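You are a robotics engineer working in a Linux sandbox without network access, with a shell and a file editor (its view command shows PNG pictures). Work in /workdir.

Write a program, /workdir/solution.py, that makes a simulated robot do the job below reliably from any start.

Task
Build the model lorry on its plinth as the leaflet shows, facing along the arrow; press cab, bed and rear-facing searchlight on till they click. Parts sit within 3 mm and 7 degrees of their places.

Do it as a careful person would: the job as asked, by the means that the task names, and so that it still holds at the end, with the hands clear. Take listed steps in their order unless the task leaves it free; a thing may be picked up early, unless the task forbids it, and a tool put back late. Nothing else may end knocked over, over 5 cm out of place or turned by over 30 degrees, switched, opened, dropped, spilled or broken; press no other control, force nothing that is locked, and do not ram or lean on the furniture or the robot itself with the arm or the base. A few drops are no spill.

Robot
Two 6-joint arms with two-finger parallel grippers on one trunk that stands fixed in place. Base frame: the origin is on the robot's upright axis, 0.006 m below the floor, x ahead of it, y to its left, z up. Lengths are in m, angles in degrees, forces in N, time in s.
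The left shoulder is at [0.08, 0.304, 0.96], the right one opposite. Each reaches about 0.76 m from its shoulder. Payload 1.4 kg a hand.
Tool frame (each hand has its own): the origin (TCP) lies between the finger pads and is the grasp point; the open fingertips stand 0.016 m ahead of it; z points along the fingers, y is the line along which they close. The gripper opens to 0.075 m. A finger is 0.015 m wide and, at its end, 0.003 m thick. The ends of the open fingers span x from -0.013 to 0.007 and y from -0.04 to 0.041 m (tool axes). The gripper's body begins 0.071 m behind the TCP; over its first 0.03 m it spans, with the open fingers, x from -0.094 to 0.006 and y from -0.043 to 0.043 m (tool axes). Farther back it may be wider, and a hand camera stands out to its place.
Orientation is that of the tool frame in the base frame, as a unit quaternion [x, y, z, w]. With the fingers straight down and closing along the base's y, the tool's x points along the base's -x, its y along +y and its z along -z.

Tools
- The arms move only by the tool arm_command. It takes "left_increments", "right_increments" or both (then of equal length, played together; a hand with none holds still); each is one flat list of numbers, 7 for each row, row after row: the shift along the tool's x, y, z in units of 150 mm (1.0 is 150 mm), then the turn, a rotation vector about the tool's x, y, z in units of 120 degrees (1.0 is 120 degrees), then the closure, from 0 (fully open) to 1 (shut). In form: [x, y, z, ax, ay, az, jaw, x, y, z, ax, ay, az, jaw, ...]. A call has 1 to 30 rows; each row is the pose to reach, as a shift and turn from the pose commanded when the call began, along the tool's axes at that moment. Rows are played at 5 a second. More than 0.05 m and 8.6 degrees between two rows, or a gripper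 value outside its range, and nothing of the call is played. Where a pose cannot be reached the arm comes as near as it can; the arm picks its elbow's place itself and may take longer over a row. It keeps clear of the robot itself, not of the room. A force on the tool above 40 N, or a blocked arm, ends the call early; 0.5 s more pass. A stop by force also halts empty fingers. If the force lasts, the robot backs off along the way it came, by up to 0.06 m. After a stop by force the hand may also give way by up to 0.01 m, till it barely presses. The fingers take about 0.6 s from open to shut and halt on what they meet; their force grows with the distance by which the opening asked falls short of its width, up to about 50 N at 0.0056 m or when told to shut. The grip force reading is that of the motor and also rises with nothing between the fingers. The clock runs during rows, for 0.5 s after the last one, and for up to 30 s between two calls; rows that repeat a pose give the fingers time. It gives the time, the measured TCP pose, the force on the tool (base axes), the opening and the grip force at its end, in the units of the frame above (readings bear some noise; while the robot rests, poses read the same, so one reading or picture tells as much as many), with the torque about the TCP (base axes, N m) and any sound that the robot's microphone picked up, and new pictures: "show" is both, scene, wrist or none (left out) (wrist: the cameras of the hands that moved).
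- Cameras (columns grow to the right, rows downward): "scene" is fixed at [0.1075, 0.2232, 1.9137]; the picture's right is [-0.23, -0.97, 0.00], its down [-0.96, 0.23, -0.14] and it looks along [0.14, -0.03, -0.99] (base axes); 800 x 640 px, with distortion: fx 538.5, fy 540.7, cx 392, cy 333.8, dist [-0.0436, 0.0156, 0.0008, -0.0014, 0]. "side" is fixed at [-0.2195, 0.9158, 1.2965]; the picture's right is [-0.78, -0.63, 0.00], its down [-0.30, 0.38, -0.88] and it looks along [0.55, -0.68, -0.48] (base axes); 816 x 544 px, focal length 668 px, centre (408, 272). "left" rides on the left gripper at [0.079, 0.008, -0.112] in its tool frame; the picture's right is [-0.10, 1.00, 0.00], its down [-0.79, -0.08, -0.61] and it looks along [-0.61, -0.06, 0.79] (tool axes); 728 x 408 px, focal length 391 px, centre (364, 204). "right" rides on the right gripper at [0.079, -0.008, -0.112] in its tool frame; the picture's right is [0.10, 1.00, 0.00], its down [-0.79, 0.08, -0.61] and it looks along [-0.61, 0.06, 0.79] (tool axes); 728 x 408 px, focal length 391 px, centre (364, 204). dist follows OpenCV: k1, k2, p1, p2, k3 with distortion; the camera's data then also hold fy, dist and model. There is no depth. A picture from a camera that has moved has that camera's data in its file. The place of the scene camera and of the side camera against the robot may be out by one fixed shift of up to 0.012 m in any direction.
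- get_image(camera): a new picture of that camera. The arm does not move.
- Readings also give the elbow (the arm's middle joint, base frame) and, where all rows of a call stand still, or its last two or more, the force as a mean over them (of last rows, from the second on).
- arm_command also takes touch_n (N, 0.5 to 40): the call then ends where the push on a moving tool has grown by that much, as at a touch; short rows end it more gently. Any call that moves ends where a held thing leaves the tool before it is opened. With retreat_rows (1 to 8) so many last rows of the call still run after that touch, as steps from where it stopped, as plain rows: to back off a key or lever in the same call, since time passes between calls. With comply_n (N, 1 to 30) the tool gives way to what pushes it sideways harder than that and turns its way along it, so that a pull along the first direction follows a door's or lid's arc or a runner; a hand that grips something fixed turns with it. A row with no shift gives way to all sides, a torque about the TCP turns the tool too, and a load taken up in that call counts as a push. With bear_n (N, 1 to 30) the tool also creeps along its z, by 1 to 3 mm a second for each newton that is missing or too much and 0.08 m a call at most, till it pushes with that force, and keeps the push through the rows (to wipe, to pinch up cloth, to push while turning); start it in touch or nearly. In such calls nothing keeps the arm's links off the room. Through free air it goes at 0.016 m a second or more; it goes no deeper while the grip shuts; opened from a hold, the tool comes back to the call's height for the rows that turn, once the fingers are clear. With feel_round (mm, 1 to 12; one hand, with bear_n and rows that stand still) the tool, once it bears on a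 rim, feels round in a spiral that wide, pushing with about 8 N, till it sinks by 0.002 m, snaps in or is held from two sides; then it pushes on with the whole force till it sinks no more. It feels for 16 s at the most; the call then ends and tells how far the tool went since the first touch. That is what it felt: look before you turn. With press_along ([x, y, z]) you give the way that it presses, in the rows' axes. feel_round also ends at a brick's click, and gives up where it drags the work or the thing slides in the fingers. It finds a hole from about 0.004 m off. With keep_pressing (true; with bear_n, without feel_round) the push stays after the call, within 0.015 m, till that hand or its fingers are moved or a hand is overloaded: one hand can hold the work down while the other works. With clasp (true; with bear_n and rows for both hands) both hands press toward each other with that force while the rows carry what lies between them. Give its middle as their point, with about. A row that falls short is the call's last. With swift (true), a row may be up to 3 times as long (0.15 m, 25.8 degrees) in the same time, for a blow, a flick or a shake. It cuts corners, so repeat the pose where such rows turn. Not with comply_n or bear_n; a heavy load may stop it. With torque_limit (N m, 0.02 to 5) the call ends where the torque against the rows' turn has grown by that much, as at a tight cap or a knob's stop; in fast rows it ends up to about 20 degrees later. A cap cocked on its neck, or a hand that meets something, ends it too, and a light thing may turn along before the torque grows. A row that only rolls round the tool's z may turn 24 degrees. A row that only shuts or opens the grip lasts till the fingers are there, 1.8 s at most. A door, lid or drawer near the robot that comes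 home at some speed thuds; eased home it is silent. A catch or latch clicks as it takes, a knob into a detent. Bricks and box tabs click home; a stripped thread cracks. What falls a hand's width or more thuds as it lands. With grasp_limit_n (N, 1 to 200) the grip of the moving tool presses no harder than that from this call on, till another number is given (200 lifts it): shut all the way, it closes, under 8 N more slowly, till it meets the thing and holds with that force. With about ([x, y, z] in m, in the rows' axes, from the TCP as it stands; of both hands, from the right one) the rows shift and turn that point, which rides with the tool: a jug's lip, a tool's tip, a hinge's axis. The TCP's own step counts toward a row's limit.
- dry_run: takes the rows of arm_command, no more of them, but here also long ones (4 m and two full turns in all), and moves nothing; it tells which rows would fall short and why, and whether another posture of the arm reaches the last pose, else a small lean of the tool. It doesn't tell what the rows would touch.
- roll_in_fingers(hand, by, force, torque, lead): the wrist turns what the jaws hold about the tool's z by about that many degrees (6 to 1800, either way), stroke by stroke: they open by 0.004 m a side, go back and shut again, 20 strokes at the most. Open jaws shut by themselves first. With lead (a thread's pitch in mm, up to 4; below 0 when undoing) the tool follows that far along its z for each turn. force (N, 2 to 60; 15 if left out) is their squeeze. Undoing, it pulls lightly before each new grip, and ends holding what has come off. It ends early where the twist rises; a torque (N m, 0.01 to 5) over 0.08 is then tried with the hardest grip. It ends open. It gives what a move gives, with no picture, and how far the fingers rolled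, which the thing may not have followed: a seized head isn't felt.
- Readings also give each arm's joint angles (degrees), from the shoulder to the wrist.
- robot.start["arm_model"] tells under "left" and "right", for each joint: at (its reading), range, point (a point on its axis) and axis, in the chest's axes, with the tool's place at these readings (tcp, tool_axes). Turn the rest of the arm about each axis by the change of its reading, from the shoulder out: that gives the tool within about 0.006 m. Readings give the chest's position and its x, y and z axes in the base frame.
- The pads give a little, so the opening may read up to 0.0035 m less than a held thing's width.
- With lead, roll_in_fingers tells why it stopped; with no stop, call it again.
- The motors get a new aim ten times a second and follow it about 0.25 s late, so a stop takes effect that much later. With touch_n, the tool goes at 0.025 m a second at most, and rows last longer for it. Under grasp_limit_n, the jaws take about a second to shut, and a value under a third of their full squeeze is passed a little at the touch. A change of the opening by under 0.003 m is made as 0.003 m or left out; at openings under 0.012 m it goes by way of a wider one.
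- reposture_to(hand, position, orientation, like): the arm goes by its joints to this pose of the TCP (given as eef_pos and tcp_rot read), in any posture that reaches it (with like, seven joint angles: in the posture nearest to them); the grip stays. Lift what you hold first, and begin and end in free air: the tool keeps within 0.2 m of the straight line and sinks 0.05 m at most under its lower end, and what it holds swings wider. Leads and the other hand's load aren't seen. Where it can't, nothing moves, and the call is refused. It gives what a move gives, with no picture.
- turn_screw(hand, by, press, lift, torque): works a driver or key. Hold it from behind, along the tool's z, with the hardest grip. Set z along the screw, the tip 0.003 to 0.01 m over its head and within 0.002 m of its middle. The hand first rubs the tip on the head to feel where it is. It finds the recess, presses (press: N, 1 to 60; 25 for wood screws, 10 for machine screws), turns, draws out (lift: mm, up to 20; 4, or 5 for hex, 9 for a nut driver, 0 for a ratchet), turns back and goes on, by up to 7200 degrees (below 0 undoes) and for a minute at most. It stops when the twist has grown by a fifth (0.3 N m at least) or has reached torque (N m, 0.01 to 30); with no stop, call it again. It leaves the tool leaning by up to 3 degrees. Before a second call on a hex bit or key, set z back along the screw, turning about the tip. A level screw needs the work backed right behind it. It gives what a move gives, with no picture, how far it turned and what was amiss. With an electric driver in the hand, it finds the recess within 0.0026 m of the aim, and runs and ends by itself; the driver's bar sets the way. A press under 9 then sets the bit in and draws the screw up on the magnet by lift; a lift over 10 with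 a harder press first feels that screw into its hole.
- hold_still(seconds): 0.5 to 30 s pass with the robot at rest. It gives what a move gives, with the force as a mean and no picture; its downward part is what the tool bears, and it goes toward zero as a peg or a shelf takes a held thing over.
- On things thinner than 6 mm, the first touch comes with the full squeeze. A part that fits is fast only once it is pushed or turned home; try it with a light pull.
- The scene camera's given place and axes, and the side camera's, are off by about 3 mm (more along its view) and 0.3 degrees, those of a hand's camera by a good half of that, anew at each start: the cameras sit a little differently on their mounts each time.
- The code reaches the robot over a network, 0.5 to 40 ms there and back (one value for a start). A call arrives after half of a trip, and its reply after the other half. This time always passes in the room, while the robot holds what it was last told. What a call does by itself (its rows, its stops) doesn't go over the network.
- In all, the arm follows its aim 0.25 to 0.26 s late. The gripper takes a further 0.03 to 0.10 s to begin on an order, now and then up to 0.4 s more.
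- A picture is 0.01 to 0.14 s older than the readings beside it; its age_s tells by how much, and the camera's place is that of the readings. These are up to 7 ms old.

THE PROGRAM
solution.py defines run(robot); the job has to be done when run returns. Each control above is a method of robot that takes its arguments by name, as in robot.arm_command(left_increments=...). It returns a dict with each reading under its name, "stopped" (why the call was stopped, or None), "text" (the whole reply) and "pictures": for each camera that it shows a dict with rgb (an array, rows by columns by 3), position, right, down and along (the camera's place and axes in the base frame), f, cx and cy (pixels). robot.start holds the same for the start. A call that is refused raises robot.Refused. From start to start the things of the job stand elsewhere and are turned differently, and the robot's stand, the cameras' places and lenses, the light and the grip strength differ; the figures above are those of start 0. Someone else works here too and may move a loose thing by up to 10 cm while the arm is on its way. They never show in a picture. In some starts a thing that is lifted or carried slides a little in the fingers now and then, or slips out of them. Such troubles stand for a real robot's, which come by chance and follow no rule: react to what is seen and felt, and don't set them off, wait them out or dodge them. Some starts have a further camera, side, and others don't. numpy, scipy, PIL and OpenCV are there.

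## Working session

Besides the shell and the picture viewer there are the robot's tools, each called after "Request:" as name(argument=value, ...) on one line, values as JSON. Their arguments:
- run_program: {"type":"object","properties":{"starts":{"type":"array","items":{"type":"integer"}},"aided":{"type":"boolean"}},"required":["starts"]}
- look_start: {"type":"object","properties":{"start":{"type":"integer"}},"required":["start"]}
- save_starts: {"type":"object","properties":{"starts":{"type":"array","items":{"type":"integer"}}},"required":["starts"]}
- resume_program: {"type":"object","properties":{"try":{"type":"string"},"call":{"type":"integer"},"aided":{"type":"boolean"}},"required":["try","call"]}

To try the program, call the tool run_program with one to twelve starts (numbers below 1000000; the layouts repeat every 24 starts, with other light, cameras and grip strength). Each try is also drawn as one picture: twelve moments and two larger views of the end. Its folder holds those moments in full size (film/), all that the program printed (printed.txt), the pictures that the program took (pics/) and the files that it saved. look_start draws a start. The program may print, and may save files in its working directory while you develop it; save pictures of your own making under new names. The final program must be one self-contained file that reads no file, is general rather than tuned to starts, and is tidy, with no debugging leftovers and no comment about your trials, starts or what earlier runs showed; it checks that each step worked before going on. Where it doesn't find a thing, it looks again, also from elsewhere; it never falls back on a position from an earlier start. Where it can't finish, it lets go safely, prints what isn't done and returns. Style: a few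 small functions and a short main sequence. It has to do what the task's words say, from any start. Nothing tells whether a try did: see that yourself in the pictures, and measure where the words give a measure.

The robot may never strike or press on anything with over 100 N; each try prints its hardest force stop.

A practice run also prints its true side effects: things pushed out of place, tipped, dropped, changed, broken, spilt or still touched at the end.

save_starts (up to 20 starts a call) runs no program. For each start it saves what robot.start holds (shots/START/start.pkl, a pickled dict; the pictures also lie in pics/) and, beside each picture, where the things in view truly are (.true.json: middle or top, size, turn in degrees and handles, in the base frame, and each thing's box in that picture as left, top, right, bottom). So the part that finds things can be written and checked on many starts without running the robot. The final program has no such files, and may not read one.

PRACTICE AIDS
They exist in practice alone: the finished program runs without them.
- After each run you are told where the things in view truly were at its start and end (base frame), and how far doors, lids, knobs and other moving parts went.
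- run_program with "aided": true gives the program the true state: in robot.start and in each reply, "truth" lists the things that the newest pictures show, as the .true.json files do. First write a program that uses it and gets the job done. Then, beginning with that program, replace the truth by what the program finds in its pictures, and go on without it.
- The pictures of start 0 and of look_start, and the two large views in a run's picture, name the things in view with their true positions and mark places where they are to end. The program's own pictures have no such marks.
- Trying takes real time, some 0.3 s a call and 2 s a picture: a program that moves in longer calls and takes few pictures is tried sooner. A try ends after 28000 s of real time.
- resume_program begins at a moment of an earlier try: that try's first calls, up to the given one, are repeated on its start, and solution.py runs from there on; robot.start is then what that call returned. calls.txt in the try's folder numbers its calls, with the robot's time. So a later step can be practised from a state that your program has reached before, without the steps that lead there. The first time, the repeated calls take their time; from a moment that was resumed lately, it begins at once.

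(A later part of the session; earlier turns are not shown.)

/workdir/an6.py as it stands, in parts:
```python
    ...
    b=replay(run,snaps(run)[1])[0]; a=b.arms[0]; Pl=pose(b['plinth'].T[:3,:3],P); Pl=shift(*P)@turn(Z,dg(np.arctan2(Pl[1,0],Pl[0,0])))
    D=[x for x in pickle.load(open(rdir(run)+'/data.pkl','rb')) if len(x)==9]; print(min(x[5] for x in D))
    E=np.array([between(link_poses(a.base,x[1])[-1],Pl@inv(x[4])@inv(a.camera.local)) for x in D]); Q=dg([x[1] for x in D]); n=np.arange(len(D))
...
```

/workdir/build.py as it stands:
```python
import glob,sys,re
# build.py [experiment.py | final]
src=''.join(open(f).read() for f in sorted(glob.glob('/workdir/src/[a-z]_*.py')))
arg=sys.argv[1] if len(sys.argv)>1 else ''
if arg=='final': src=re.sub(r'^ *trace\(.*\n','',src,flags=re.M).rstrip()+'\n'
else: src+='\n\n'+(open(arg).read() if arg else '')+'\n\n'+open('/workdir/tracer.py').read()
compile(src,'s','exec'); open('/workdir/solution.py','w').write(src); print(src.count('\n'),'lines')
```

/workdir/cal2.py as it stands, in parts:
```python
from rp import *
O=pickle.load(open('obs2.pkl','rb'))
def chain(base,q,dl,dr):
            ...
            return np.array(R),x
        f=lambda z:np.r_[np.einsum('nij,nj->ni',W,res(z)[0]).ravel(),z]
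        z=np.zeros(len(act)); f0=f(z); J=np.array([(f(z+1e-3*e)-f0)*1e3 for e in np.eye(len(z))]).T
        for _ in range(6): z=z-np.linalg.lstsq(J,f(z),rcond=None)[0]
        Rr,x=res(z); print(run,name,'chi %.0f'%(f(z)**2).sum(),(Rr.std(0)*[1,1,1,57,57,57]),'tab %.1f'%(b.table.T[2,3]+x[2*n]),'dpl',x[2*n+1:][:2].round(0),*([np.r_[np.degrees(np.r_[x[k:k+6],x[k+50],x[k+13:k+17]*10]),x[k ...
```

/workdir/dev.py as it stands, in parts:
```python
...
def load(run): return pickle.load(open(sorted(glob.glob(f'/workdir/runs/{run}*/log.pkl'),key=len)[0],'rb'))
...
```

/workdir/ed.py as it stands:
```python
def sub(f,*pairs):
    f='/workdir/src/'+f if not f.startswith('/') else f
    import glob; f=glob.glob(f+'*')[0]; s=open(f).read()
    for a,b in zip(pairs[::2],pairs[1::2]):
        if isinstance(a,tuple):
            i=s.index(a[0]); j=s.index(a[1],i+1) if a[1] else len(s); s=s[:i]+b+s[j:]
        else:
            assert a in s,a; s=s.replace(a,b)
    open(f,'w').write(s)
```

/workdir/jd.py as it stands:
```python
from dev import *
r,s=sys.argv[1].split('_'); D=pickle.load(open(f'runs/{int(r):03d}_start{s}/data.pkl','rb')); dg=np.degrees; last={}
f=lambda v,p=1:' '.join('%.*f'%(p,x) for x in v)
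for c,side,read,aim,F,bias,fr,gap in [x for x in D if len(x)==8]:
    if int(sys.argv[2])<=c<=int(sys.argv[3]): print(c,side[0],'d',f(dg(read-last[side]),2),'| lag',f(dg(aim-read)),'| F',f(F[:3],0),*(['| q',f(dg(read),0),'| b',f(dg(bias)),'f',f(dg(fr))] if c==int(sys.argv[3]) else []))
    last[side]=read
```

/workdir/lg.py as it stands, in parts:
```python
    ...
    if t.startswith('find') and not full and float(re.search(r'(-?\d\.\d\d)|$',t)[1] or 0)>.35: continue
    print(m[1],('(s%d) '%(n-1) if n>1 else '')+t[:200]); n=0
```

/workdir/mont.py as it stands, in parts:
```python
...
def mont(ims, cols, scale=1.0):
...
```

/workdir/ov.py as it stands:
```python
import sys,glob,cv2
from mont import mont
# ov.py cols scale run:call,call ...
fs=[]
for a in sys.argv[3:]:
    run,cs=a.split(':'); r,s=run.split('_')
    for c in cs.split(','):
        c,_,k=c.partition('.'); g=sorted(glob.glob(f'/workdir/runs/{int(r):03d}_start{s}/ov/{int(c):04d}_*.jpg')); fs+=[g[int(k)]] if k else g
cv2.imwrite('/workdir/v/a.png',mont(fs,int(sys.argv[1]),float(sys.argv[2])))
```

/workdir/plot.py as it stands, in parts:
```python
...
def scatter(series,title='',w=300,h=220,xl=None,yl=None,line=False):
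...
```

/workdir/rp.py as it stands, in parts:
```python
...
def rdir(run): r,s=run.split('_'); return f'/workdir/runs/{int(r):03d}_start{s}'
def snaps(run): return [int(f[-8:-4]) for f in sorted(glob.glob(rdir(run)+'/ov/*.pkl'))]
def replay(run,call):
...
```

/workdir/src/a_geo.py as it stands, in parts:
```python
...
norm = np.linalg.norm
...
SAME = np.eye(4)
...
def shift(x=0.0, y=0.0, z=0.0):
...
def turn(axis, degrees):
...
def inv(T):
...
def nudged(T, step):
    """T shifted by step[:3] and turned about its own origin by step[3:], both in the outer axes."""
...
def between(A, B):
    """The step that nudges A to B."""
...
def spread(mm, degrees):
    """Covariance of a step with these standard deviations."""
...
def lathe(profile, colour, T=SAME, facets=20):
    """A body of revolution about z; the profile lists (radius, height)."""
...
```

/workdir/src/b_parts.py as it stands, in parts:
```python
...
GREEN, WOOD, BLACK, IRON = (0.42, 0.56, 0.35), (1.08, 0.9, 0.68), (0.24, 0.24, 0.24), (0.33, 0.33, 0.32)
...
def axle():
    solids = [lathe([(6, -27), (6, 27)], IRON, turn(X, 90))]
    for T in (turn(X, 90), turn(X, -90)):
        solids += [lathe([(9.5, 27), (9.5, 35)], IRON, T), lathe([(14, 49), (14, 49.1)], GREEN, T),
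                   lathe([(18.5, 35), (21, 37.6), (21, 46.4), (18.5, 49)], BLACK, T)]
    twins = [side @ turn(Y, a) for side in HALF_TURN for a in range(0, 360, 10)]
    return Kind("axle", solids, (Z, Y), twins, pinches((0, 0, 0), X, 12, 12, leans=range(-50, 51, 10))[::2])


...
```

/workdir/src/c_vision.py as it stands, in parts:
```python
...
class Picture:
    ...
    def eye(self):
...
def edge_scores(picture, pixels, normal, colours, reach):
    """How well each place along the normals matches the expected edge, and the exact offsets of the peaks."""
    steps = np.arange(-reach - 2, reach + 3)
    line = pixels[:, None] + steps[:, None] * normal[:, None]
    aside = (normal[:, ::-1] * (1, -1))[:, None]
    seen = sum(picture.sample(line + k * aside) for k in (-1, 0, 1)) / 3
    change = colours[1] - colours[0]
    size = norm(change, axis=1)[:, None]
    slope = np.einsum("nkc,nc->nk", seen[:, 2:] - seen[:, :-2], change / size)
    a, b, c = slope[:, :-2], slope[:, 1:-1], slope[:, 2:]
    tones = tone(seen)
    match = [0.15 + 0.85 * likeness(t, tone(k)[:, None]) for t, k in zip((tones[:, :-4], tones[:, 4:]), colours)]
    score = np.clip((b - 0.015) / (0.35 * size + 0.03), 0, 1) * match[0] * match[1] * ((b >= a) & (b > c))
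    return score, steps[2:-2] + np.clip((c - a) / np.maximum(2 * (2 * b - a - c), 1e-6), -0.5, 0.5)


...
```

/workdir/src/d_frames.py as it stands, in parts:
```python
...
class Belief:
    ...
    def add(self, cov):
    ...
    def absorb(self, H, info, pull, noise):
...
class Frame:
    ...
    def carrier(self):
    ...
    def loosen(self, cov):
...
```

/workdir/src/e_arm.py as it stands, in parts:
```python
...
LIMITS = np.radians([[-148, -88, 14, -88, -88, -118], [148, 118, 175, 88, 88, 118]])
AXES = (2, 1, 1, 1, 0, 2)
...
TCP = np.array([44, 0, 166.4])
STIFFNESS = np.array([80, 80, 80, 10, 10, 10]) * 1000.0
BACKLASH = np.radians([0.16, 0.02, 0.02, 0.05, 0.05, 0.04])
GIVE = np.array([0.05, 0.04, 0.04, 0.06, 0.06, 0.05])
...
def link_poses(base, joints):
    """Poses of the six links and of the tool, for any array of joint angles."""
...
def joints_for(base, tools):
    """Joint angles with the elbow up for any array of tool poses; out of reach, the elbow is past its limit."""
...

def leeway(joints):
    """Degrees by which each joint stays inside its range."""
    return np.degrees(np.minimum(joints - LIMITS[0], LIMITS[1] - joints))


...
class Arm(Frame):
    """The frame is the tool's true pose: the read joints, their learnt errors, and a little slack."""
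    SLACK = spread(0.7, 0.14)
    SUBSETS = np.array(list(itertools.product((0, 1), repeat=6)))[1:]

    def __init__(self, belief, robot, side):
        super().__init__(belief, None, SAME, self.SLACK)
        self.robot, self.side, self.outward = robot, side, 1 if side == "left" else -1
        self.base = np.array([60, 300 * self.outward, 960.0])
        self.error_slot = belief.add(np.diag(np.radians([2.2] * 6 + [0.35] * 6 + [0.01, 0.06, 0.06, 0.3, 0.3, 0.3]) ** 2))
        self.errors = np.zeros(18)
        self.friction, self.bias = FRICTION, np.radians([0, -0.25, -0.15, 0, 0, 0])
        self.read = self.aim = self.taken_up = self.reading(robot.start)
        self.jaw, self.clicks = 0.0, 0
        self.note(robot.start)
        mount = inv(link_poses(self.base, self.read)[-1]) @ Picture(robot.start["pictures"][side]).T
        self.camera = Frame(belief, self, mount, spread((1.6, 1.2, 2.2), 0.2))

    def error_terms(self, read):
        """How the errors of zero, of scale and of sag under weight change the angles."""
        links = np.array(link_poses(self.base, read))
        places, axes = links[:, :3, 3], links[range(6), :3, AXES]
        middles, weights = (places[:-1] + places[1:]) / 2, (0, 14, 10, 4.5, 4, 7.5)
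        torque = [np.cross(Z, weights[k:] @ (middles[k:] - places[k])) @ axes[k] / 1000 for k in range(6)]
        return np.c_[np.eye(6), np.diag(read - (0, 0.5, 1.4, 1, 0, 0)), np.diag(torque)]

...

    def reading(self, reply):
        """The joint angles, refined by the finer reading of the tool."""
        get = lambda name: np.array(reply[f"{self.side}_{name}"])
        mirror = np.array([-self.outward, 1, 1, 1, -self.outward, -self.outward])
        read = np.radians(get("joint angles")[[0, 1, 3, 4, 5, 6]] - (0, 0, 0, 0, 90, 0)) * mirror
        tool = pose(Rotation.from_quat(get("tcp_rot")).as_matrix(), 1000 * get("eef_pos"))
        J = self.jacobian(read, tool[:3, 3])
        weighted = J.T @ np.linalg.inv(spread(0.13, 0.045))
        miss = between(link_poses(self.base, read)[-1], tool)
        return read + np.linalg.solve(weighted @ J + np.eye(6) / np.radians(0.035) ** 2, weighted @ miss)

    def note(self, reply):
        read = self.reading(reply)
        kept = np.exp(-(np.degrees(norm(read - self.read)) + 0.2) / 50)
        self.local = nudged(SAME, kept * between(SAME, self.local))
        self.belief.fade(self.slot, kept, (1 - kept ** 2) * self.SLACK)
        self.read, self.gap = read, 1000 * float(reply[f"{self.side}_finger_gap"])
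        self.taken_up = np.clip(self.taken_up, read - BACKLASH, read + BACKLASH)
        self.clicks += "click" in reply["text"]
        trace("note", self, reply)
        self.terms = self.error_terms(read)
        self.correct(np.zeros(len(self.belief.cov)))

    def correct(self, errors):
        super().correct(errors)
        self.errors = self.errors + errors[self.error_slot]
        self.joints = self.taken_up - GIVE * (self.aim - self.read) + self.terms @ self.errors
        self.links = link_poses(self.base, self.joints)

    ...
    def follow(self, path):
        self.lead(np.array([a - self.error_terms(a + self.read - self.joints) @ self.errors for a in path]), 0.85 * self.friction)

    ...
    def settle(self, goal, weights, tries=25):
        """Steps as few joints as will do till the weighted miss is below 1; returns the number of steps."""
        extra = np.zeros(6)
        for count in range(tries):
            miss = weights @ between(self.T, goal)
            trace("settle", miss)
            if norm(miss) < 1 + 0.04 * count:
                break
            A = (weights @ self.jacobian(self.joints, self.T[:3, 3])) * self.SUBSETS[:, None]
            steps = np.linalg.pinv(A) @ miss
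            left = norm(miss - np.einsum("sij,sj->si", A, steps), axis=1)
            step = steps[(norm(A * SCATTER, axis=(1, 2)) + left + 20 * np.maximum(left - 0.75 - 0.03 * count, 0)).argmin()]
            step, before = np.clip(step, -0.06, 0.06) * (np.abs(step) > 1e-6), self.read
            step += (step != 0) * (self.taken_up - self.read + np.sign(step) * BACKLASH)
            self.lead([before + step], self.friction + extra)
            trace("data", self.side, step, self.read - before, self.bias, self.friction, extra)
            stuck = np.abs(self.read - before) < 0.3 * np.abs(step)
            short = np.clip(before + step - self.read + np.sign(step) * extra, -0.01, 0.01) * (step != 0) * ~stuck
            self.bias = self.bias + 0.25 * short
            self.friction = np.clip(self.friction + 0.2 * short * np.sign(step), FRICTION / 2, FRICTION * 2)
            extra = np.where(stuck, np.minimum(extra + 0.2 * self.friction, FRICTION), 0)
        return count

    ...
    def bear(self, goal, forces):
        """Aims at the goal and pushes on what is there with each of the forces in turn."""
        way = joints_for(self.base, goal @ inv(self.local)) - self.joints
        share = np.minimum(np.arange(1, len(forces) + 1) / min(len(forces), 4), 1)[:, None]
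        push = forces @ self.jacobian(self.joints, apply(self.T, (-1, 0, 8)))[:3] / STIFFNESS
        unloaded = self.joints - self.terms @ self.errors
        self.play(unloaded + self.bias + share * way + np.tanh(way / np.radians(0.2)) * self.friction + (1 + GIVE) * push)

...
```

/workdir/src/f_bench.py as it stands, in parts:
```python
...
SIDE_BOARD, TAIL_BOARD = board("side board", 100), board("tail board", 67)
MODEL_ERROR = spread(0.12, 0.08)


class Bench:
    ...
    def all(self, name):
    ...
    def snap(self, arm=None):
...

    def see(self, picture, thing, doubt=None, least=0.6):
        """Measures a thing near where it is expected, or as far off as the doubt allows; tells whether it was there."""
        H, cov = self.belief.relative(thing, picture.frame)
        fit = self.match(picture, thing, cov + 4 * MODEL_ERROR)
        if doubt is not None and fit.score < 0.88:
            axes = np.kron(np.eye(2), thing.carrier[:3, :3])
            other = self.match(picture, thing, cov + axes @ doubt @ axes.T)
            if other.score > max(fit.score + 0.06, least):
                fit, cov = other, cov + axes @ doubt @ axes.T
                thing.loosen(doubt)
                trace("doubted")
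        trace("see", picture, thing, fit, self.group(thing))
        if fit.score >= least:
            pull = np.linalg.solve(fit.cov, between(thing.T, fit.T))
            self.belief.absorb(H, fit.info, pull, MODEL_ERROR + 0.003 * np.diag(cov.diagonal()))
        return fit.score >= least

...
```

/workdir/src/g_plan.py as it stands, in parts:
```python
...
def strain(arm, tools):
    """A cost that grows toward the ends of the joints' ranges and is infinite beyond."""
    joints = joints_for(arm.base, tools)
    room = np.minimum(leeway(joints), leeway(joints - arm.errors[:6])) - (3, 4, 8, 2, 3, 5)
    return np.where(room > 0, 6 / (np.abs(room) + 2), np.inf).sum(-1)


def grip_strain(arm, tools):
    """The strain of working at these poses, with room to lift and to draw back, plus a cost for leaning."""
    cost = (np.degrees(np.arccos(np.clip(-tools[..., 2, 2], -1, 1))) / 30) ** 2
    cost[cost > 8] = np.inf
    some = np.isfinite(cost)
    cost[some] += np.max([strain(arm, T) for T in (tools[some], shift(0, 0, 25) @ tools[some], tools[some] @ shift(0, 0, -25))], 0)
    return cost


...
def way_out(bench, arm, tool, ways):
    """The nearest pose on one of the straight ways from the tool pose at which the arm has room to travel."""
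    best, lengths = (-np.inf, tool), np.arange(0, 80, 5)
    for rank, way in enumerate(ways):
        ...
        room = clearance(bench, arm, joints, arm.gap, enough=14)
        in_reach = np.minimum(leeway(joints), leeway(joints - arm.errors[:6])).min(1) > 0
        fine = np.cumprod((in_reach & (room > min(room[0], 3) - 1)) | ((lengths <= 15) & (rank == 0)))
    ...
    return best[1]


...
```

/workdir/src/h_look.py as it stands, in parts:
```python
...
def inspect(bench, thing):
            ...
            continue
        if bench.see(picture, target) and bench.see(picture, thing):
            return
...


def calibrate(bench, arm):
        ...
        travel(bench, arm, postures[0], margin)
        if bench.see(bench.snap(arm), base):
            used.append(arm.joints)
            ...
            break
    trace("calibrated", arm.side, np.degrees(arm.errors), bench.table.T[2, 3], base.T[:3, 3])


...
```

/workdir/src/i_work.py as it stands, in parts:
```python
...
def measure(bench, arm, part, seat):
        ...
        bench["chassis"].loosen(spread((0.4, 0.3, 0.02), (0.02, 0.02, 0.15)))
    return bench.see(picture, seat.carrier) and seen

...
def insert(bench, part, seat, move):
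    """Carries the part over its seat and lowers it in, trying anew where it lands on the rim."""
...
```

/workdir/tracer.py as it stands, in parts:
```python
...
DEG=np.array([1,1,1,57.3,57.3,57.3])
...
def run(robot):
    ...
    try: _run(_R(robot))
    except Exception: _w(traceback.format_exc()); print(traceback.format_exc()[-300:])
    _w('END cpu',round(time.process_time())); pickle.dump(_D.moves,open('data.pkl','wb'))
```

View /workdir/v/a.png

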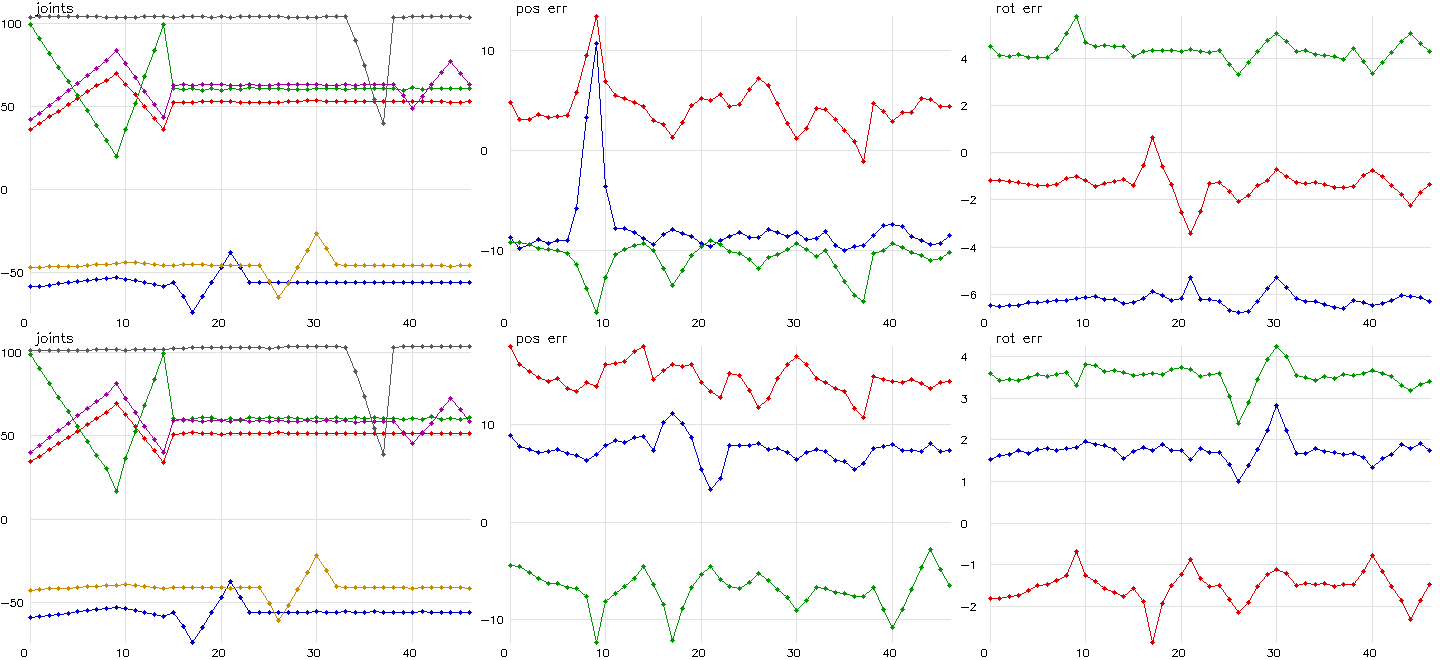

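```bash
cd /workdir && cat > cal3.py <<'E'
from rp import *
from scipy.optimize import least_squares
O=pickle.load(open('obs2.pkl','rb')); dg=np.degrees; r_=np.radians
for s,arm,P in ((9,0,(521.23,-19.29,748.5)),(2,0,(516.34,33.74,753.5)),(0,0,(416.14,201.44,758.5))):
    run=f'11_{s}'; b=replay(run,snaps(run)[1])[0]; a=b.arms[arm]; Pl=b['plinth'].T; Pl=shift(*P)@turn(Z,dg(np.arctan2(Pl[1,0],Pl[0,0])))
    obs=[o[3:8] for o in O[run] if o[1]==arm and o[2]==0 and o[8]>.78]
    if s: obs+=[(x[1],x[2],x[3],x[4],x[7]) for x in pickle.load(open(rdir(f'12_{s}')+'/data.pkl','rb')) if len(x)==9 and x[5]>.8]
    Q=np.array([o[2]-GIVE*(o[1]-o[0]) for o in obs]); TE=np.array([a.error_terms(q) for q in Q]); RD=link_poses(a.base,Q)[-1]
    W=np.array([np.linalg.inv(np.linalg.cholesky(o[4]*4+spread(.5,.12))) for o in obs])
    for mode in ('none','max','norm'):
        pr=np.r_[r_([2.5]*6),r_([.01,.06,.06,.3,.3,.3]),1.6,1.2,2.2,r_([.2]*3),15,15,15,r_([1.5,1.5,2.5]),.05]
        def res(z):
            x=z*pr; D=shift(*a.base)@nudged(SAME,x[18:24])@shift(*-a.base); q=Q.copy()
            for it in range(4):
                L=np.array(link_poses(a.base,(q+Q)/2)); ax=np.stack([L[k,:,:3,AXES[k]] for k in range(6)],1); J=np.concatenate([np.cross(ax,L[6,:,None,:3,3]-L[:6,:,:3,3].transpose(1,0,2)),ax],2).transpose(0,2,1)
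                tw=np.c_[(D@RD)[:,:3,3]-RD[:,:3,3],np.tile(x[21:24],(len(Q),1))]; d=np.linalg.solve(J,tw[...,None])[...,0]
                m={'none':0*d[:,0],'max':np.abs(d).max(1),'norm':norm(d,axis=1)/1.25}[mode]; q=Q+d*np.minimum(1,(.17+x[24])/(m+1e-9))[:,None]
            if mode=='none': q=Q
            C=link_poses(a.base,q+x[:6]+TE[:,:,12:]@x[6:12])[-1]@nudged(a.camera.local,x[12:18])
            if mode=='none': C=D@C
            return np.array([between(o[3],inv(c)@Pl) for o,c in zip(obs,C)])
        f=lambda z:np.r_[np.einsum('nij,nj->ni',W,res(z)).ravel(),z]
        z=least_squares(f,np.zeros(25) if mode=='none' else z,max_nfev=25).x; x=z*pr
        print(s,len(obs),mode,'chi %.0f'%(f(z)**2).sum(),res(z).std(0)[:3],'e',dg(x[:6]).round(1),'sag',dg(x[7:11]),'D',x[18:21].round(0),dg(x[21:24]).round(1),'cap %.1f'%dg(.17+x[24]))
E
python3 cal3.py | sed 's/  */ /g'
```

```text
9 57 none chi 3948 [1.09 3.96 1.64] e [ 0.8 -1.1 0.3 -3.9 2.8 -4.2] sag [ 0.08 -0.03 0.1 -0.51] D [-19. -1. 1.] [ 1. -0.1 0.8] cap 9.7
9 57 max chi 280 [0.63 0.8 0.55] e [ 3.6 0.6 -0.3 -3.5 2.7 -4.4] sag [0.06 0. 0.5 0.55] D [-17. 4. -1.] [ 0.1 -1.4 -2.5] cap 8.4
9 57 norm chi 275 [0.61 0.8 0.55] e [ 3.8 0.8 -0.4 -3.6 2.7 -4.4] sag [0.05 0.01 0.5 0.55] D [-17. 5. 0.] [ 0.1 -1.3 -2.7] cap 8.9
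2 69 none chi 2168 [1.82 1.86 1.21] e [-0.1 3.1 -1.4 3.1 -1.9 -4.6] sag [0.05 0.02 0.5 1.89] D [ 7. 0. -1.] [-0.9 -2.4 -0.1] cap 9.7
2 69 max chi 612 [0.93 1.06 0.57] e [-0.4 1.1 0.5 2.3 -1.6 -4.6] sag [0.03 0.04 0.49 0.24] D [12. 0. -5.] [-0.2 -1.9 0.3] cap 8.0
2 69 norm chi 613 [0.93 1.06 0.57] e [-0.4 1.1 0.4 2.3 -1.6 -4.6] sag [0.03 0.04 0.48 0.22] D [12. 0. -5.] [-0.2 -1.8 0.3] cap 7.6
0 17 none chi 75 [0.73 0.44 0.42] e [-0.2 0.2 0.3 2.4 -1.1 -0.4] sag [0.02 0.05 0.45 0.29] D [12. -1. -4.] [-0.1 -0.6 -0.2] cap 9.7
0 17 max chi 73 [0.73 0.45 0.41] e [-0.2 0.3 0.4 2.3 -1.2 -0.4] sag [0.02 0.05 0.46 0.31] D [12. -1. -3.] [-0.1 -0.8 -0.3] cap 9.7
0 17 norm chi 73 [0.73 0.45 0.41] e [-0.2 0.3 0.4 2.3 -1.2 -0.4] sag [0.02 0.05 0.46 0.31] D [12. -1. -3.] [-0.1 -0.8 -0.3] cap 9.7
```

```bash
cd /workdir; python3 lg.py 11_1 263 283 all | grep -v settle | cut -c1-100;  python3 lg.py 11_1 270 282 all | grep settle; python3 ov.py 4 0.9 11_1:263.1,266,283,252.0,257.1,231 11_2:43,37 11_0:251,255,237.0,242.1
```

```text
263 find r radiator 0.52 0.29 0.08 [221.3 -37.6 735.2] [0 0 1]
263 see r radiator 0.78 437 [-0.1 -0.4 0.9 -0.5 0.4 0.1]
263 see r radiator 0.76 440 [-0.1 -0.1 0.2 -0.1 0.2 0]
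263 PLAN radiator 9.9 [('l', 62.2, 20)]
269 see l radiator 0.66 378 [1.3 0.6 1.4 0.4 0.3 0.3]
280 see l radiator 0.72 389 [-1 -1 0.4 0.1 0.1 -0.1]
283 see l radiator 0.52 447 [-0.7 0.1 0.4 0.1 0 -0]
283 TROUBLE the radiator is not where it was
270 settle [2 -0.9 0.5 0.1 0.9 0.1]
271 settle [3.7 -0.7 0.4 0.2 1.2 0.1]
272 settle [2.1 -0.4 -0.1 0.1 0.7 -0.1]
273 settle [2.1 -0.3 -0.1 0.1 0.7 0]
274 settle [2.1 -0.3 -0.1 0.1 0.7 0]
275 settle [2.1 -0.3 -0.1 0.1 0.7 0]
276 settle [2.1 -0.3 -0.1 0.1 0.7 0]
277 settle [2.1 -0.3 -0.1 0.1 0.7 0]
278 settle [2.1 -0.3 -0.1 0.1 0.7 0]
281 settle [0.7 -0.1 1.2 0 0.1 0]
282 settle [0.5 -0.1 0.8 0 0.1 -0.2]
```

View /workdir/v/a.png

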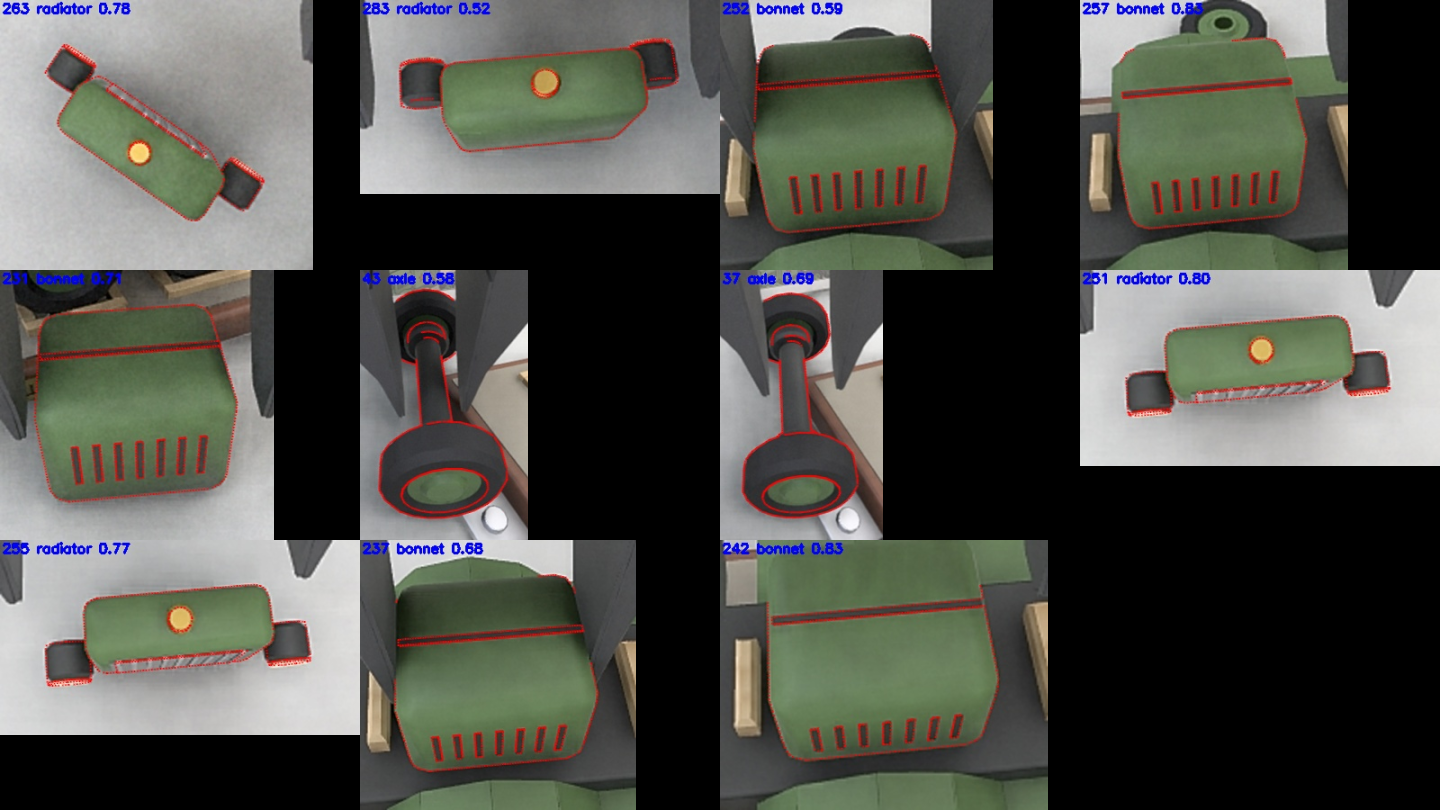

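```bash
cd /workdir && python3 jd.py 11_1 270 276; python3 jd.py 11_0 252 266; cat > an7.py <<'E'
from rp import *
from plot import scatter
S=[[] for _ in range(6)]; dg=np.degrees
for run in sys.argv[1:]:
    D=[x for x in pickle.load(open(rdir(run)+'/data.pkl','rb')) if len(x)==6]
    for sd in('left','right'):
        d=[x for x in D if x[0]==sd]
        if d: print(run,sd,len(d),dg(d[-1][3]).round(1),dg(d[-1][4]).round(1))
    for j in range(6):
        x=dg([(e[1][j],e[2][j]) for e in D]).clip(-2.5,2.5); S[j].append((x[:,0],x[:,1]))
cv2.imwrite('v/a.png',mont([scatter(S[j],f'moved vs wanted J{j+1}',340,260) for j in range(6)],3))
E
python3 an7.py 11_0 11_1 11_2 11_9
```

```text
270 l d 0.87 0.77 -2.17 0.28 0.43 -0.09 | lag -0.2 1.0 -1.4 0.9 0.0 0.0 | F -2 7 -0
271 l d -0.47 0.96 -1.62 0.11 0.01 0.02 | lag -0.0 0.3 -0.1 0.8 0.1 0.0 | F 1 -2 -0
272 l d 0.07 -0.01 0.71 0.50 0.02 0.38 | lag -0.1 0.1 -0.2 0.3 0.0 -0.2 | F -1 2 0
273 l d 0.04 -0.01 -0.01 -0.00 -0.05 -0.39 | lag -0.1 0.1 -0.3 0.3 0.1 0.1 | F -1 0 0
274 l d 0.00 0.00 0.00 0.00 0.00 0.00 | lag -0.1 0.0 -0.3 0.3 0.1 0.0 | F -1 2 -1
275 l d 0.00 0.00 0.00 0.00 0.00 0.00 | lag -0.1 0.0 -0.3 0.3 0.1 0.0 | F -0 0 -0
276 l d 0.00 0.00 0.00 0.00 0.00 0.00 | lag -0.1 0.0 -0.3 0.3 0.1 0.0 | F -0 1 0 | q -65 68 46 87 -2 8 | b -0.1 0.0 -0.3 -0.0 0.1 0.0 f 0.5 1.4 1.1 0.6 0.9 0.7
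252 l d 0.20 5.76 -12.62 6.40 -0.30 -0.17 | lag -0.2 1.5 -1.5 0.9 -0.2 -0.0 | F -4 2 0
253 l d 0.05 -0.07 3.62 -1.88 0.06 -0.02 | lag -0.1 -0.0 -1.6 0.7 0.1 -0.0 | F -3 0 -1
254 l d -0.02 0.01 -1.49 0.80 -0.00 0.02 | lag -0.0 -0.1 -0.4 0.2 0.1 -0.1 | F 5 -1 -1
256 l d -0.94 6.47 -6.03 1.57 -0.18 -1.09 | lag -0.2 1.6 -3.6 1.8 -0.1 -0.0 | F 1 -0 -1
257 l d -0.16 -1.88 4.01 -3.80 0.09 -0.11 | lag -0.2 1.8 -6.5 3.5 -0.2 -0.1 | F 4 -1 -2
258 l d 0.08 0.01 -0.57 0.53 0.20 -0.00 | lag -0.2 -0.1 -2.2 0.9 0.1 -0.0 | F 5 -1 -2
259 l d 0.01 0.05 -1.34 0.48 0.01 0.00 | lag -0.1 -0.1 -0.8 0.5 0.1 -0.1 | F 4 -1 -1
260 l d 0.07 0.06 -1.98 0.78 0.35 0.00 | lag -0.2 -0.1 1.1 -0.4 -0.2 -0.1 | F -1 1 0
261 l d 0.03 -0.03 -0.11 0.51 -0.05 -0.00 | lag -0.1 -0.0 1.3 -0.9 -0.2 -0.0 | F 2 -0 1
262 l d -0.04 -0.02 2.92 -1.65 -0.17 -0.00 | lag -0.1 -0.0 -1.6 0.6 -0.1 -0.0 | F -1 0 -1
263 l d -0.01 -0.05 -0.41 0.34 0.04 0.02 | lag -0.1 -0.0 -1.5 0.5 -0.1 -0.1 | F 5 -1 -1
264 l d 0.02 0.02 0.22 -0.18 0.03 0.01 | lag -0.1 -0.1 -1.7 0.6 -0.1 -0.1 | F 3 -0 -1
265 l d 0.01 -0.23 1.69 -0.88 -0.02 0.34 | lag -0.1 0.2 -3.3 1.3 -0.1 -0.2 | F -2 1 -1
266 l d 0.01 0.00 -1.09 0.91 0.00 -0.44 | lag -0.1 -0.1 -2.1 0.5 -0.1 -0.1 | F 4 -2 -2 | q -17 81 21 69 21 -107 | b -0.1 -0.1 -0.8 0.4 -0.1 -0.1 f 0.4 1.3 1.0 0.6 1.0 0.7
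11_0 left 42 [-0.1 -0.1 -0.8  0.4 -0.1 -0.1] [0.4 1.3 1.  0.6 1.  0.7]
11_0 right 5 [ 0.  -0.2 -0.2  0.   0.1 -0. ] [0.3 1.5 0.9 0.8 0.7 0.7]
11_1 left 78 [-0.1  0.  -0.2  0.1  0.1 -0. ] [0.5 1.4 1.1 0.7 1.  0.7]
11_2 left 29 [ 0.  -0.1  0.1 -0.1 -0.   0.1] [0.5 1.6 0.9 0.6 0.9 0.8]
11_9 left 53 [-0.1 -0.1  0.1  0.4 -0.1  0.1] [0.4 1.6 0.8 1.2 1.  0.9]
```

View /workdir/v/a.png

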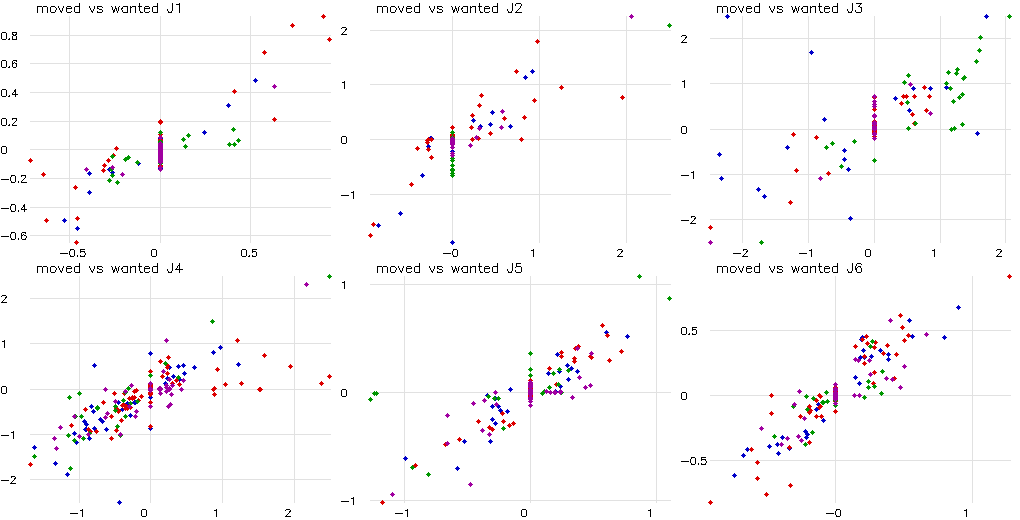

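```bash
cd /workdir && cat > /tmp/e.py <<'E'
import sys; sys.path.insert(0,'/workdir')
from ed import sub
sub('e_',
'def leeway(','''def twists(links, pivot):
    """The step about the pivot that each joint makes as it turns, as the columns of a matrix."""
    axes = np.stack([link[..., :3, axis] for link, axis in zip(links, AXES)], -2)
    places = np.stack([link[..., :3, 3] for link in links[:6]], -2)
    return np.concatenate([np.cross(axes, pivot[..., None, :] - places), axes], -1).swapaxes(-1, -2)


def weight_torques(links):
    torques = 0
    for k, weight in enumerate(LINK_WEIGHTS, 1):
        middle = (links[k][..., :3, 3] + links[k + 1][..., :3, 3]) / 2
        torques -= weight / 1000 * twists(links, middle)[..., 2, :] * (np.arange(6) <= k)
    return torques


def leeway(''',
'STIFFNESS =','LINK_WEIGHTS = (14, 10, 4.5, 4, 7.5)\nSTIFFNESS =',
('        self.error_slot =','        self.friction, self'),'''        sizes = np.r_[np.radians([1.8, 0.9, 0.9, 2.8, 2.5, 2.8, 0.001, 0.03, 0.03, 0.1, 0.15, 0.2]), 15, 15, 15, np.radians([1, 1.5, 2])]
        self.error_slot = belief.add(np.diag(sizes ** 2))
        self.errors = np.r_[np.zeros(6), np.radians([0, 0.03, 0.03, 0.48, 0.4, 0.4]), np.zeros(6)]
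''',
('\n    def error_terms','    def reading'),'''        self.assume_calibrated()

    def assume_calibrated(self):
        """With the fingers straight down, the errors leave the fingertips within some millimetres of the reading."""
        for x, y in itertools.product((220, 400), (-220, 150)):
            tool = shift(*self.base + (x, y * self.outward, -130)) @ turn(Y, 180)
            joints, H = joints_for(self.base, tool), np.zeros((3, len(self.belief.cov)))
            H[:, self.error_slot] = self.jacobian(joints, tool[:3, 3])[:3] @ self.misreading(joints)[1]
            self.belief.absorb(H, np.eye(3) / 6 ** 2, -H[:, self.error_slot] @ self.errors / 6 ** 2, np.zeros((3, 3)))

    def misreading(self, joints, towards=1, rounds=2):
        """True less read angles, from the read ones (towards 1) or the true ones (-1), and its slope by the errors.

        The errors are each joint's zero, its sag under weight, and a shift and turn of the whole arm. The joints
        stand in for that shift and turn, but by no more than a limit, which tells near full stretch.
        """
        sag = np.eye(6) * weight_torques(link_poses(self.base, joints))[..., None]
        own, whole = self.errors[:6] + sag @ self.errors[6:12], 0
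        for _ in range(rounds):
            links = link_poses(self.base, np.maximum(joints + towards * whole / 2 + min(towards, 0) * own, LIMITS[0] + 0.03))
            slope = np.linalg.inv(twists(links, self.base))
            whole = slope @ self.errors[12:]
            size = np.maximum(norm(whole, axis=-1, keepdims=True) / 0.19, 1)
            whole = whole / size
        unit = whole * (size > 1) / 0.19
        slope = (slope - unit[..., None] * (unit[..., None, :] @ slope)) / size[..., None]
        return own + whole, np.concatenate([np.eye(6) + 0 * sag, sag, slope], -1)

    def room(self, joints):
        """Degrees by which both the true and the read angles stay inside their ranges."""
        room = leeway(joints)
        some = room.min(-1) > 0
        room[some] = np.minimum(room[some], leeway(joints[some] - self.misreading(joints[some], -1, 1)[0]))
        return room

    def jacobian(self, joints, pivot):
        return twists(link_poses(self.base, joints), pivot)

''',
'        self.terms = self.error_terms(read)\n','',
'        self.joints = self.taken_up - GIVE * (self.aim - self.read) + self.terms @ self.errors','''        self.misread, self.terms = self.misreading(self.read)
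        self.joints = self.taken_up - GIVE * (self.aim - self.read) + self.misread''',
'np.array([a - self.error_terms(a + self.read - self.joints) @ self.errors for a in path])','path - self.misreading(path, -1)[0]',
'self.joints - self.terms @ self.errors','self.joints - self.misread',
'''steps), axis=1)
''','''steps), axis=1) + (leeway(self.read + 1.2 * steps) < 1).any(1)
''',
'spread(0.7, 0.14)','spread(0.8, 0.16)')
sub('g_',
('    joints = joints_for(arm.base, tools)\n    room = np.minimum(leeway','\n\n\ndef grip_strain'),'''    room = arm.room(joints_for(arm.base, tools)) - (3, 4, 14, 2, 3, 4)
    return np.where(room > 0, (6, 6, 24, 6, 6, 6) / (np.abs(room) + (2, 2, 5, 2, 2, 2)), np.inf).sum(-1)''',
'np.minimum(leeway(joints), leeway(joints - arm.errors[:6])).min(1) > 0','(arm.room(joints) > (0, 0, 8, 0, 0, 0)).all(1)')
sub('c_','''    change = colours[1] - colours[0]
''','''    colours = colours * np.clip(np.median(seen.mean((1, 2)) / colours.mean((0, 2))), 0.55, 1.1)
    change = colours[1] - colours[0]
''')
sub('f_','doubt=None, least=0.6):','doubt=None, blame=None, least=0.5):',
'''as far off as the doubt allows; tells whether it was there."""''','''as far off as the doubt in it (or in `blame`) allows."""''',
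'thing.carrier[:3, :3])','(blame or thing).carrier[:3, :3])','thing.loosen(doubt)','(blame or thing).loosen(doubt)',
'MODEL_ERROR = spread(0.12, 0.08)','MODEL_ERROR = spread(0.12, 0.08)\nARM_DOUBT = spread(4, 0.7)')
sub('h_','if bench.see(bench.snap(arm), base):','if bench.see(bench.snap(arm), base, 2 * ARM_DOUBT, arm, 0.65):',
'bench.see(picture, target) and bench.see(picture, thing)','all(bench.see(picture, t) for t in dict.fromkeys((target, thing)))',
'np.degrees(arm.errors),','np.degrees(arm.errors[:6]), arm.errors[12:] * DEG,')
sub('i_','return bench.see(picture, seat.carrier) and seen','return bench.see(picture, seat.carrier, ARM_DOUBT, arm if seat.carrier is bench["plinth"] else bench["chassis"]) and seen')
sub('b_','lathe([(14, 49), (14, 49.1)], GREEN, T),','lathe([(12, 34.9), (12, 35)], GREEN, T),')
sub('/workdir/lg.py',"    print(m[1],","    if 'bottle' in t: continue\n    print(m[1],")
sub('/workdir/tracer.py',"format_exc()[-300:]","format_exc().split('\\n')[-2]")
E
python3 /tmp/e.py; python3 build.py; time python3 t4.py 0 3
```

```text
1622 lines
0 4s axl l3/2 axl l3/2 axl l4/12 cha l4/2 bon rl12/2 rad l11/39 cab r8/59 bed l4/2 spa l6/2 sid l18/9 sid r9/29 tai r14/42 sea r8/49
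3 5s axl l4/11 axl l5/11 axl l5/21 cha l3/1 bon l3/1 rad l9/40 cab r11/70 bed rl11/1 spa l6/1 sid FAILinf,3 sid FAILinf,2 tai rl36/11 sea rl16/10
real	0m23.092s
user	0m20.328s
sys	0m1.932s
```

```bash
cd /workdir && python3 build.py && grep -c misreading solution.py
```

```text
1622 lines
5
```

Request:
run_program(starts=[0,1,2,9])

```text
start 0: the program ran to its end; ended at 628 s after 369 calls; force stops 0; side effects: lorry cab is still touched; picture: runs/013_start0/film.png
truly, at the start (base frame, m): wheel axle middle [0.264, 0.182, 0.767], turned 6.0 degrees; wheel axle middle [0.452, 0.456, 0.767], turned 127.0 degrees; wheel axle middle [0.452, 0.626, 0.767], turned 0.0 degrees; lorry chassis middle [0.252, 0.461, 0.764], turned -75.0 degrees; model radiator middle [0.577, 0.029, 0.766], turned 88.0 degrees; lorry bonnet middle [0.455, -0.31, 0.764], turned 100.0 degrees; spare wheel middle [0.113, 0.498, 0.753], turned -135.0 degrees; side board middle [0.532, -0.09, 0.768], turned -100.0 degrees; side board middle [0.568, -0.097, 0.768], turned -100.0 degrees; tail board middle [0.603, -0.103, 0.768], turned -100.0 degrees; lorry cab middle [0.363, -0.183, 0.77], turned 162.0 degrees; lorry bed middle [0.358, 0.019, 0.772], turned 142.0 degrees; searchlight middle [0.545, -0.25, 0.764], turned -56.0 degrees; slotted block middle [0.568, -0.097, 0.755], turned -100.0 degrees; leaflet middle [0.689, 0.324, 0.879], turned -75.0 degrees
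truly, at the end (base frame, m): wheel axle middle [0.396, 0.277, 0.782], turned 104.0 degrees; wheel axle middle [0.436, 0.119, 0.781], turned 104.0 degrees; wheel axle middle [0.424, 0.165, 0.782], turned -76.0 degrees; lorry chassis middle [0.413, 0.207, 0.793], turned -76.0 degrees; model radiator middle [0.388, 0.307, 0.822], turned -77.0 degrees; lorry bonnet middle [0.396, 0.275, 0.82], turned 104.0 degrees; spare wheel middle [0.113, 0.498, 0.753], turned -135.0 degrees; side board middle [0.532, -0.09, 0.768], turned -100.0 degrees; side board middle [0.568, -0.097, 0.768], turned -100.0 degrees; tail board middle [0.603, -0.103, 0.768], turned -100.0 degrees; lorry cab middle [0.407, 0.23, 0.835], turned -76.0 degrees; lorry bed middle [0.358, 0.019, 0.772], turned 142.0 degrees; searchlight middle [0.545, -0.25, 0.764], turned -56.0 degrees; leaflet middle [0.689, 0.324, 0.879], turned -75.0 degrees; slotted block middle [0.568, -0.097, 0.755], turned -100.0 degrees
<run_path>.Trouble: the right arm was stopped: stopped in row 4 (right hand): the arm was blocked; the commanded pose is now the measured one

start 1: the program ran to its end; ended at 1033 s after 618 calls; force stops 0; side effects: lorry bed is still touched; picture: runs/013_start1/film.png
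truly, at the start (base frame, m): wheel axle middle [0.405, 0.188, 0.758], turned -84.0 degrees; wheel axle middle [0.484, 0.314, 0.758], turned 82.0 degrees; wheel axle middle [0.494, 0.439, 0.758], turned -153.0 degrees; lorry chassis middle [0.24, 0.326, 0.755], turned -75.0 degrees; model radiator middle [0.216, -0.036, 0.757], turned 108.0 degrees; lorry bonnet middle [0.32, -0.06, 0.755], turned -103.0 degrees; spare wheel middle [0.512, 0.053, 0.744], turned 174.0 degrees; side board middle [0.517, -0.289, 0.759], turned -89.0 degrees; side board middle [0.553, -0.289, 0.759], turned -89.0 degrees; tail board middle [0.589, -0.288, 0.759], turned -89.0 degrees; lorry cab middle [0.39, -0.296, 0.761], turned -6.0 degrees; lorry bed middle [0.258, -0.234, 0.762], turned 69.0 degrees; searchlight middle [0.417, -0.396, 0.755], turned -76.0 degrees; slotted block middle [0.553, -0.289, 0.746], turned -89.0 degrees
truly, at the end (base frame, m): wheel axle middle [0.405, 0.065, 0.772], turned -85.0 degrees; wheel axle middle [0.418, -0.099, 0.772], turned 95.0 degrees; wheel axle middle [0.415, -0.052, 0.772], turned -85.0 degrees; lorry chassis middle [0.412, -0.007, 0.784], turned -85.0 degrees; model radiator middle [0.403, 0.095, 0.812], turned -85.0 degrees; lorry bonnet middle [0.406, 0.062, 0.81], turned -85.0 degrees; spare wheel middle [0.512, 0.053, 0.744], turned 174.0 degrees; side board middle [0.517, -0.289, 0.759], turned -89.0 degrees; side board middle [0.553, -0.289, 0.759], turned -89.0 degrees; tail board middle [0.589, -0.288, 0.759], turned -89.0 degrees; lorry cab middle [0.41, 0.016, 0.825], turned -85.0 degrees; lorry bed middle [0.418, -0.085, 0.824], turned -84.0 degrees; searchlight middle [0.417, -0.396, 0.755], turned -76.0 degrees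; slotted block middle [0.553, -0.289, 0.746], turned -89.0 degrees; leaflet middle [0.705, -0.041, 0.87], turned -84.0 degrees
<run_path>.Trouble: the bed does not go in

start 2: the program ran to its end; ended at 1268 s after 738 calls; force stops 0; side effects: none; picture: runs/013_start2/film.png
truly, at the start (base frame, m): wheel axle middle [0.561, 0.189, 0.762], turned 67.0 degrees; wheel axle middle [0.48, 0.278, 0.761], turned -98.0 degrees; wheel axle middle [0.475, 0.385, 0.761], turned -166.0 degrees; lorry chassis middle [0.329, 0.327, 0.758], turned -84.0 degrees; model radiator middle [0.454, -0.306, 0.76], turned 28.0 degrees; lorry bonnet middle [0.37, -0.345, 0.758], turned -14.0 degrees; spare wheel middle [0.585, 0.279, 0.747], turned 75.0 degrees; side board middle [0.528, -0.265, 0.762], turned -75.0 degrees; side board middle [0.563, -0.256, 0.762], turned -75.0 degrees; tail board middle [0.597, -0.246, 0.762], turned -75.0 degrees; lorry cab middle [0.586, -0.449, 0.764], turned 123.0 degrees; lorry bed middle [0.359, -0.064, 0.765], turned 75.0 degrees; searchlight middle [0.341, -0.244, 0.758], turned 135.0 degrees; slotted block middle [0.563, -0.256, 0.749], turned -75.0 degrees
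truly, at the end (base frame, m): wheel axle middle [0.51, 0.111, 0.775], turned 94.0 degrees; wheel axle middle [0.52, -0.053, 0.775], turned -86.0 degrees; wheel axle middle [0.517, -0.005, 0.776], turned -86.0 degrees; lorry chassis middle [0.514, 0.04, 0.787], turned -86.0 degrees; model radiator middle [0.507, 0.142, 0.816], turned -87.0 degrees; lorry bonnet middle [0.51, 0.109, 0.814], turned -86.0 degrees; spare wheel middle [0.519, -0.059, 0.821], turned 113.0 degrees; side board middle [0.528, -0.265, 0.762], turned -75.0 degrees; side board middle [0.563, -0.256, 0.762], turned -75.0 degrees; tail board middle [0.597, -0.246, 0.762], turned -75.0 degrees; lorry cab middle [0.512, 0.063, 0.829], turned -85.0 degrees; lorry bed middle [0.518, -0.041, 0.825], turned -87.0 degrees; searchlight middle [0.341, -0.244, 0.758], turned 135.0 degrees; slotted block middle [0.563, -0.256, 0.749], turned -75.0 degrees; leaflet middle [0.774, -0.011, 0.873], turned -80.0 degrees; paint bottle middle [0.907, -0.443, 0.811], turned -86.0 degrees
<run_path>.Trouble: the side board is not on

start 9: the program ran to its end; ended at 326 s after 154 calls; force stops 0; side effects: none; picture: runs/013_start9/film.png
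truly, at the start (base frame, m): wheel axle middle [0.583, 0.246, 0.757], turned -160.0 degrees; wheel axle middle [0.391, 0.049, 0.757], turned -171.0 degrees; wheel axle middle [0.674, 0.378, 0.757], turned 7.0 degrees; lorry chassis middle [0.411, 0.404, 0.754], turned -92.0 degrees; model radiator middle [0.398, -0.055, 0.756], turned -119.0 degrees; lorry bonnet middle [0.301, -0.044, 0.754], turned -39.0 degrees; spare wheel middle [0.643, 0.09, 0.743], turned 30.0 degrees; side board middle [0.547, -0.321, 0.758], turned -71.0 degrees; side board middle [0.581, -0.309, 0.758], turned -71.0 degrees; tail board middle [0.615, -0.298, 0.758], turned -71.0 degrees; lorry cab middle [0.359, -0.372, 0.76], turned -82.0 degrees; lorry bed middle [0.346, -0.176, 0.761], turned 86.0 degrees; searchlight middle [0.494, -0.203, 0.755], turned -15.0 degrees; slotted block middle [0.581, -0.309, 0.745], turned -71.0 degrees
truly, at the end (base frame, m): wheel axle middle [0.505, -0.105, 0.771], turned -101.0 degrees; wheel axle middle [0.537, 0.056, 0.772], turned -101.0 degrees; wheel axle middle [0.515, -0.055, 0.771], turned -101.0 degrees; lorry chassis middle [0.411, 0.404, 0.754], turned -92.0 degrees; model radiator middle [0.398, -0.055, 0.756], turned -119.0 degrees; lorry bonnet middle [0.301, -0.044, 0.754], turned -39.0 degrees; spare wheel middle [0.643, 0.09, 0.743], turned 30.0 degrees; side board middle [0.547, -0.321, 0.758], turned -71.0 degrees; side board middle [0.581, -0.309, 0.758], turned -71.0 degrees; tail board middle [0.615, -0.298, 0.758], turned -71.0 degrees; lorry cab middle [0.359, -0.372, 0.76], turned -82.0 degrees; lorry bed middle [0.346, -0.176, 0.761], turned 86.0 degrees; searchlight middle [0.494, -0.203, 0.755], turned -15.0 degrees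; slotted block middle [0.581, -0.309, 0.745], turned -71.0 degrees; leaflet middle [0.814, -0.032, 0.869], turned -93.0 degrees
<run_path>.Trouble: no way to bring the axle to its place
```

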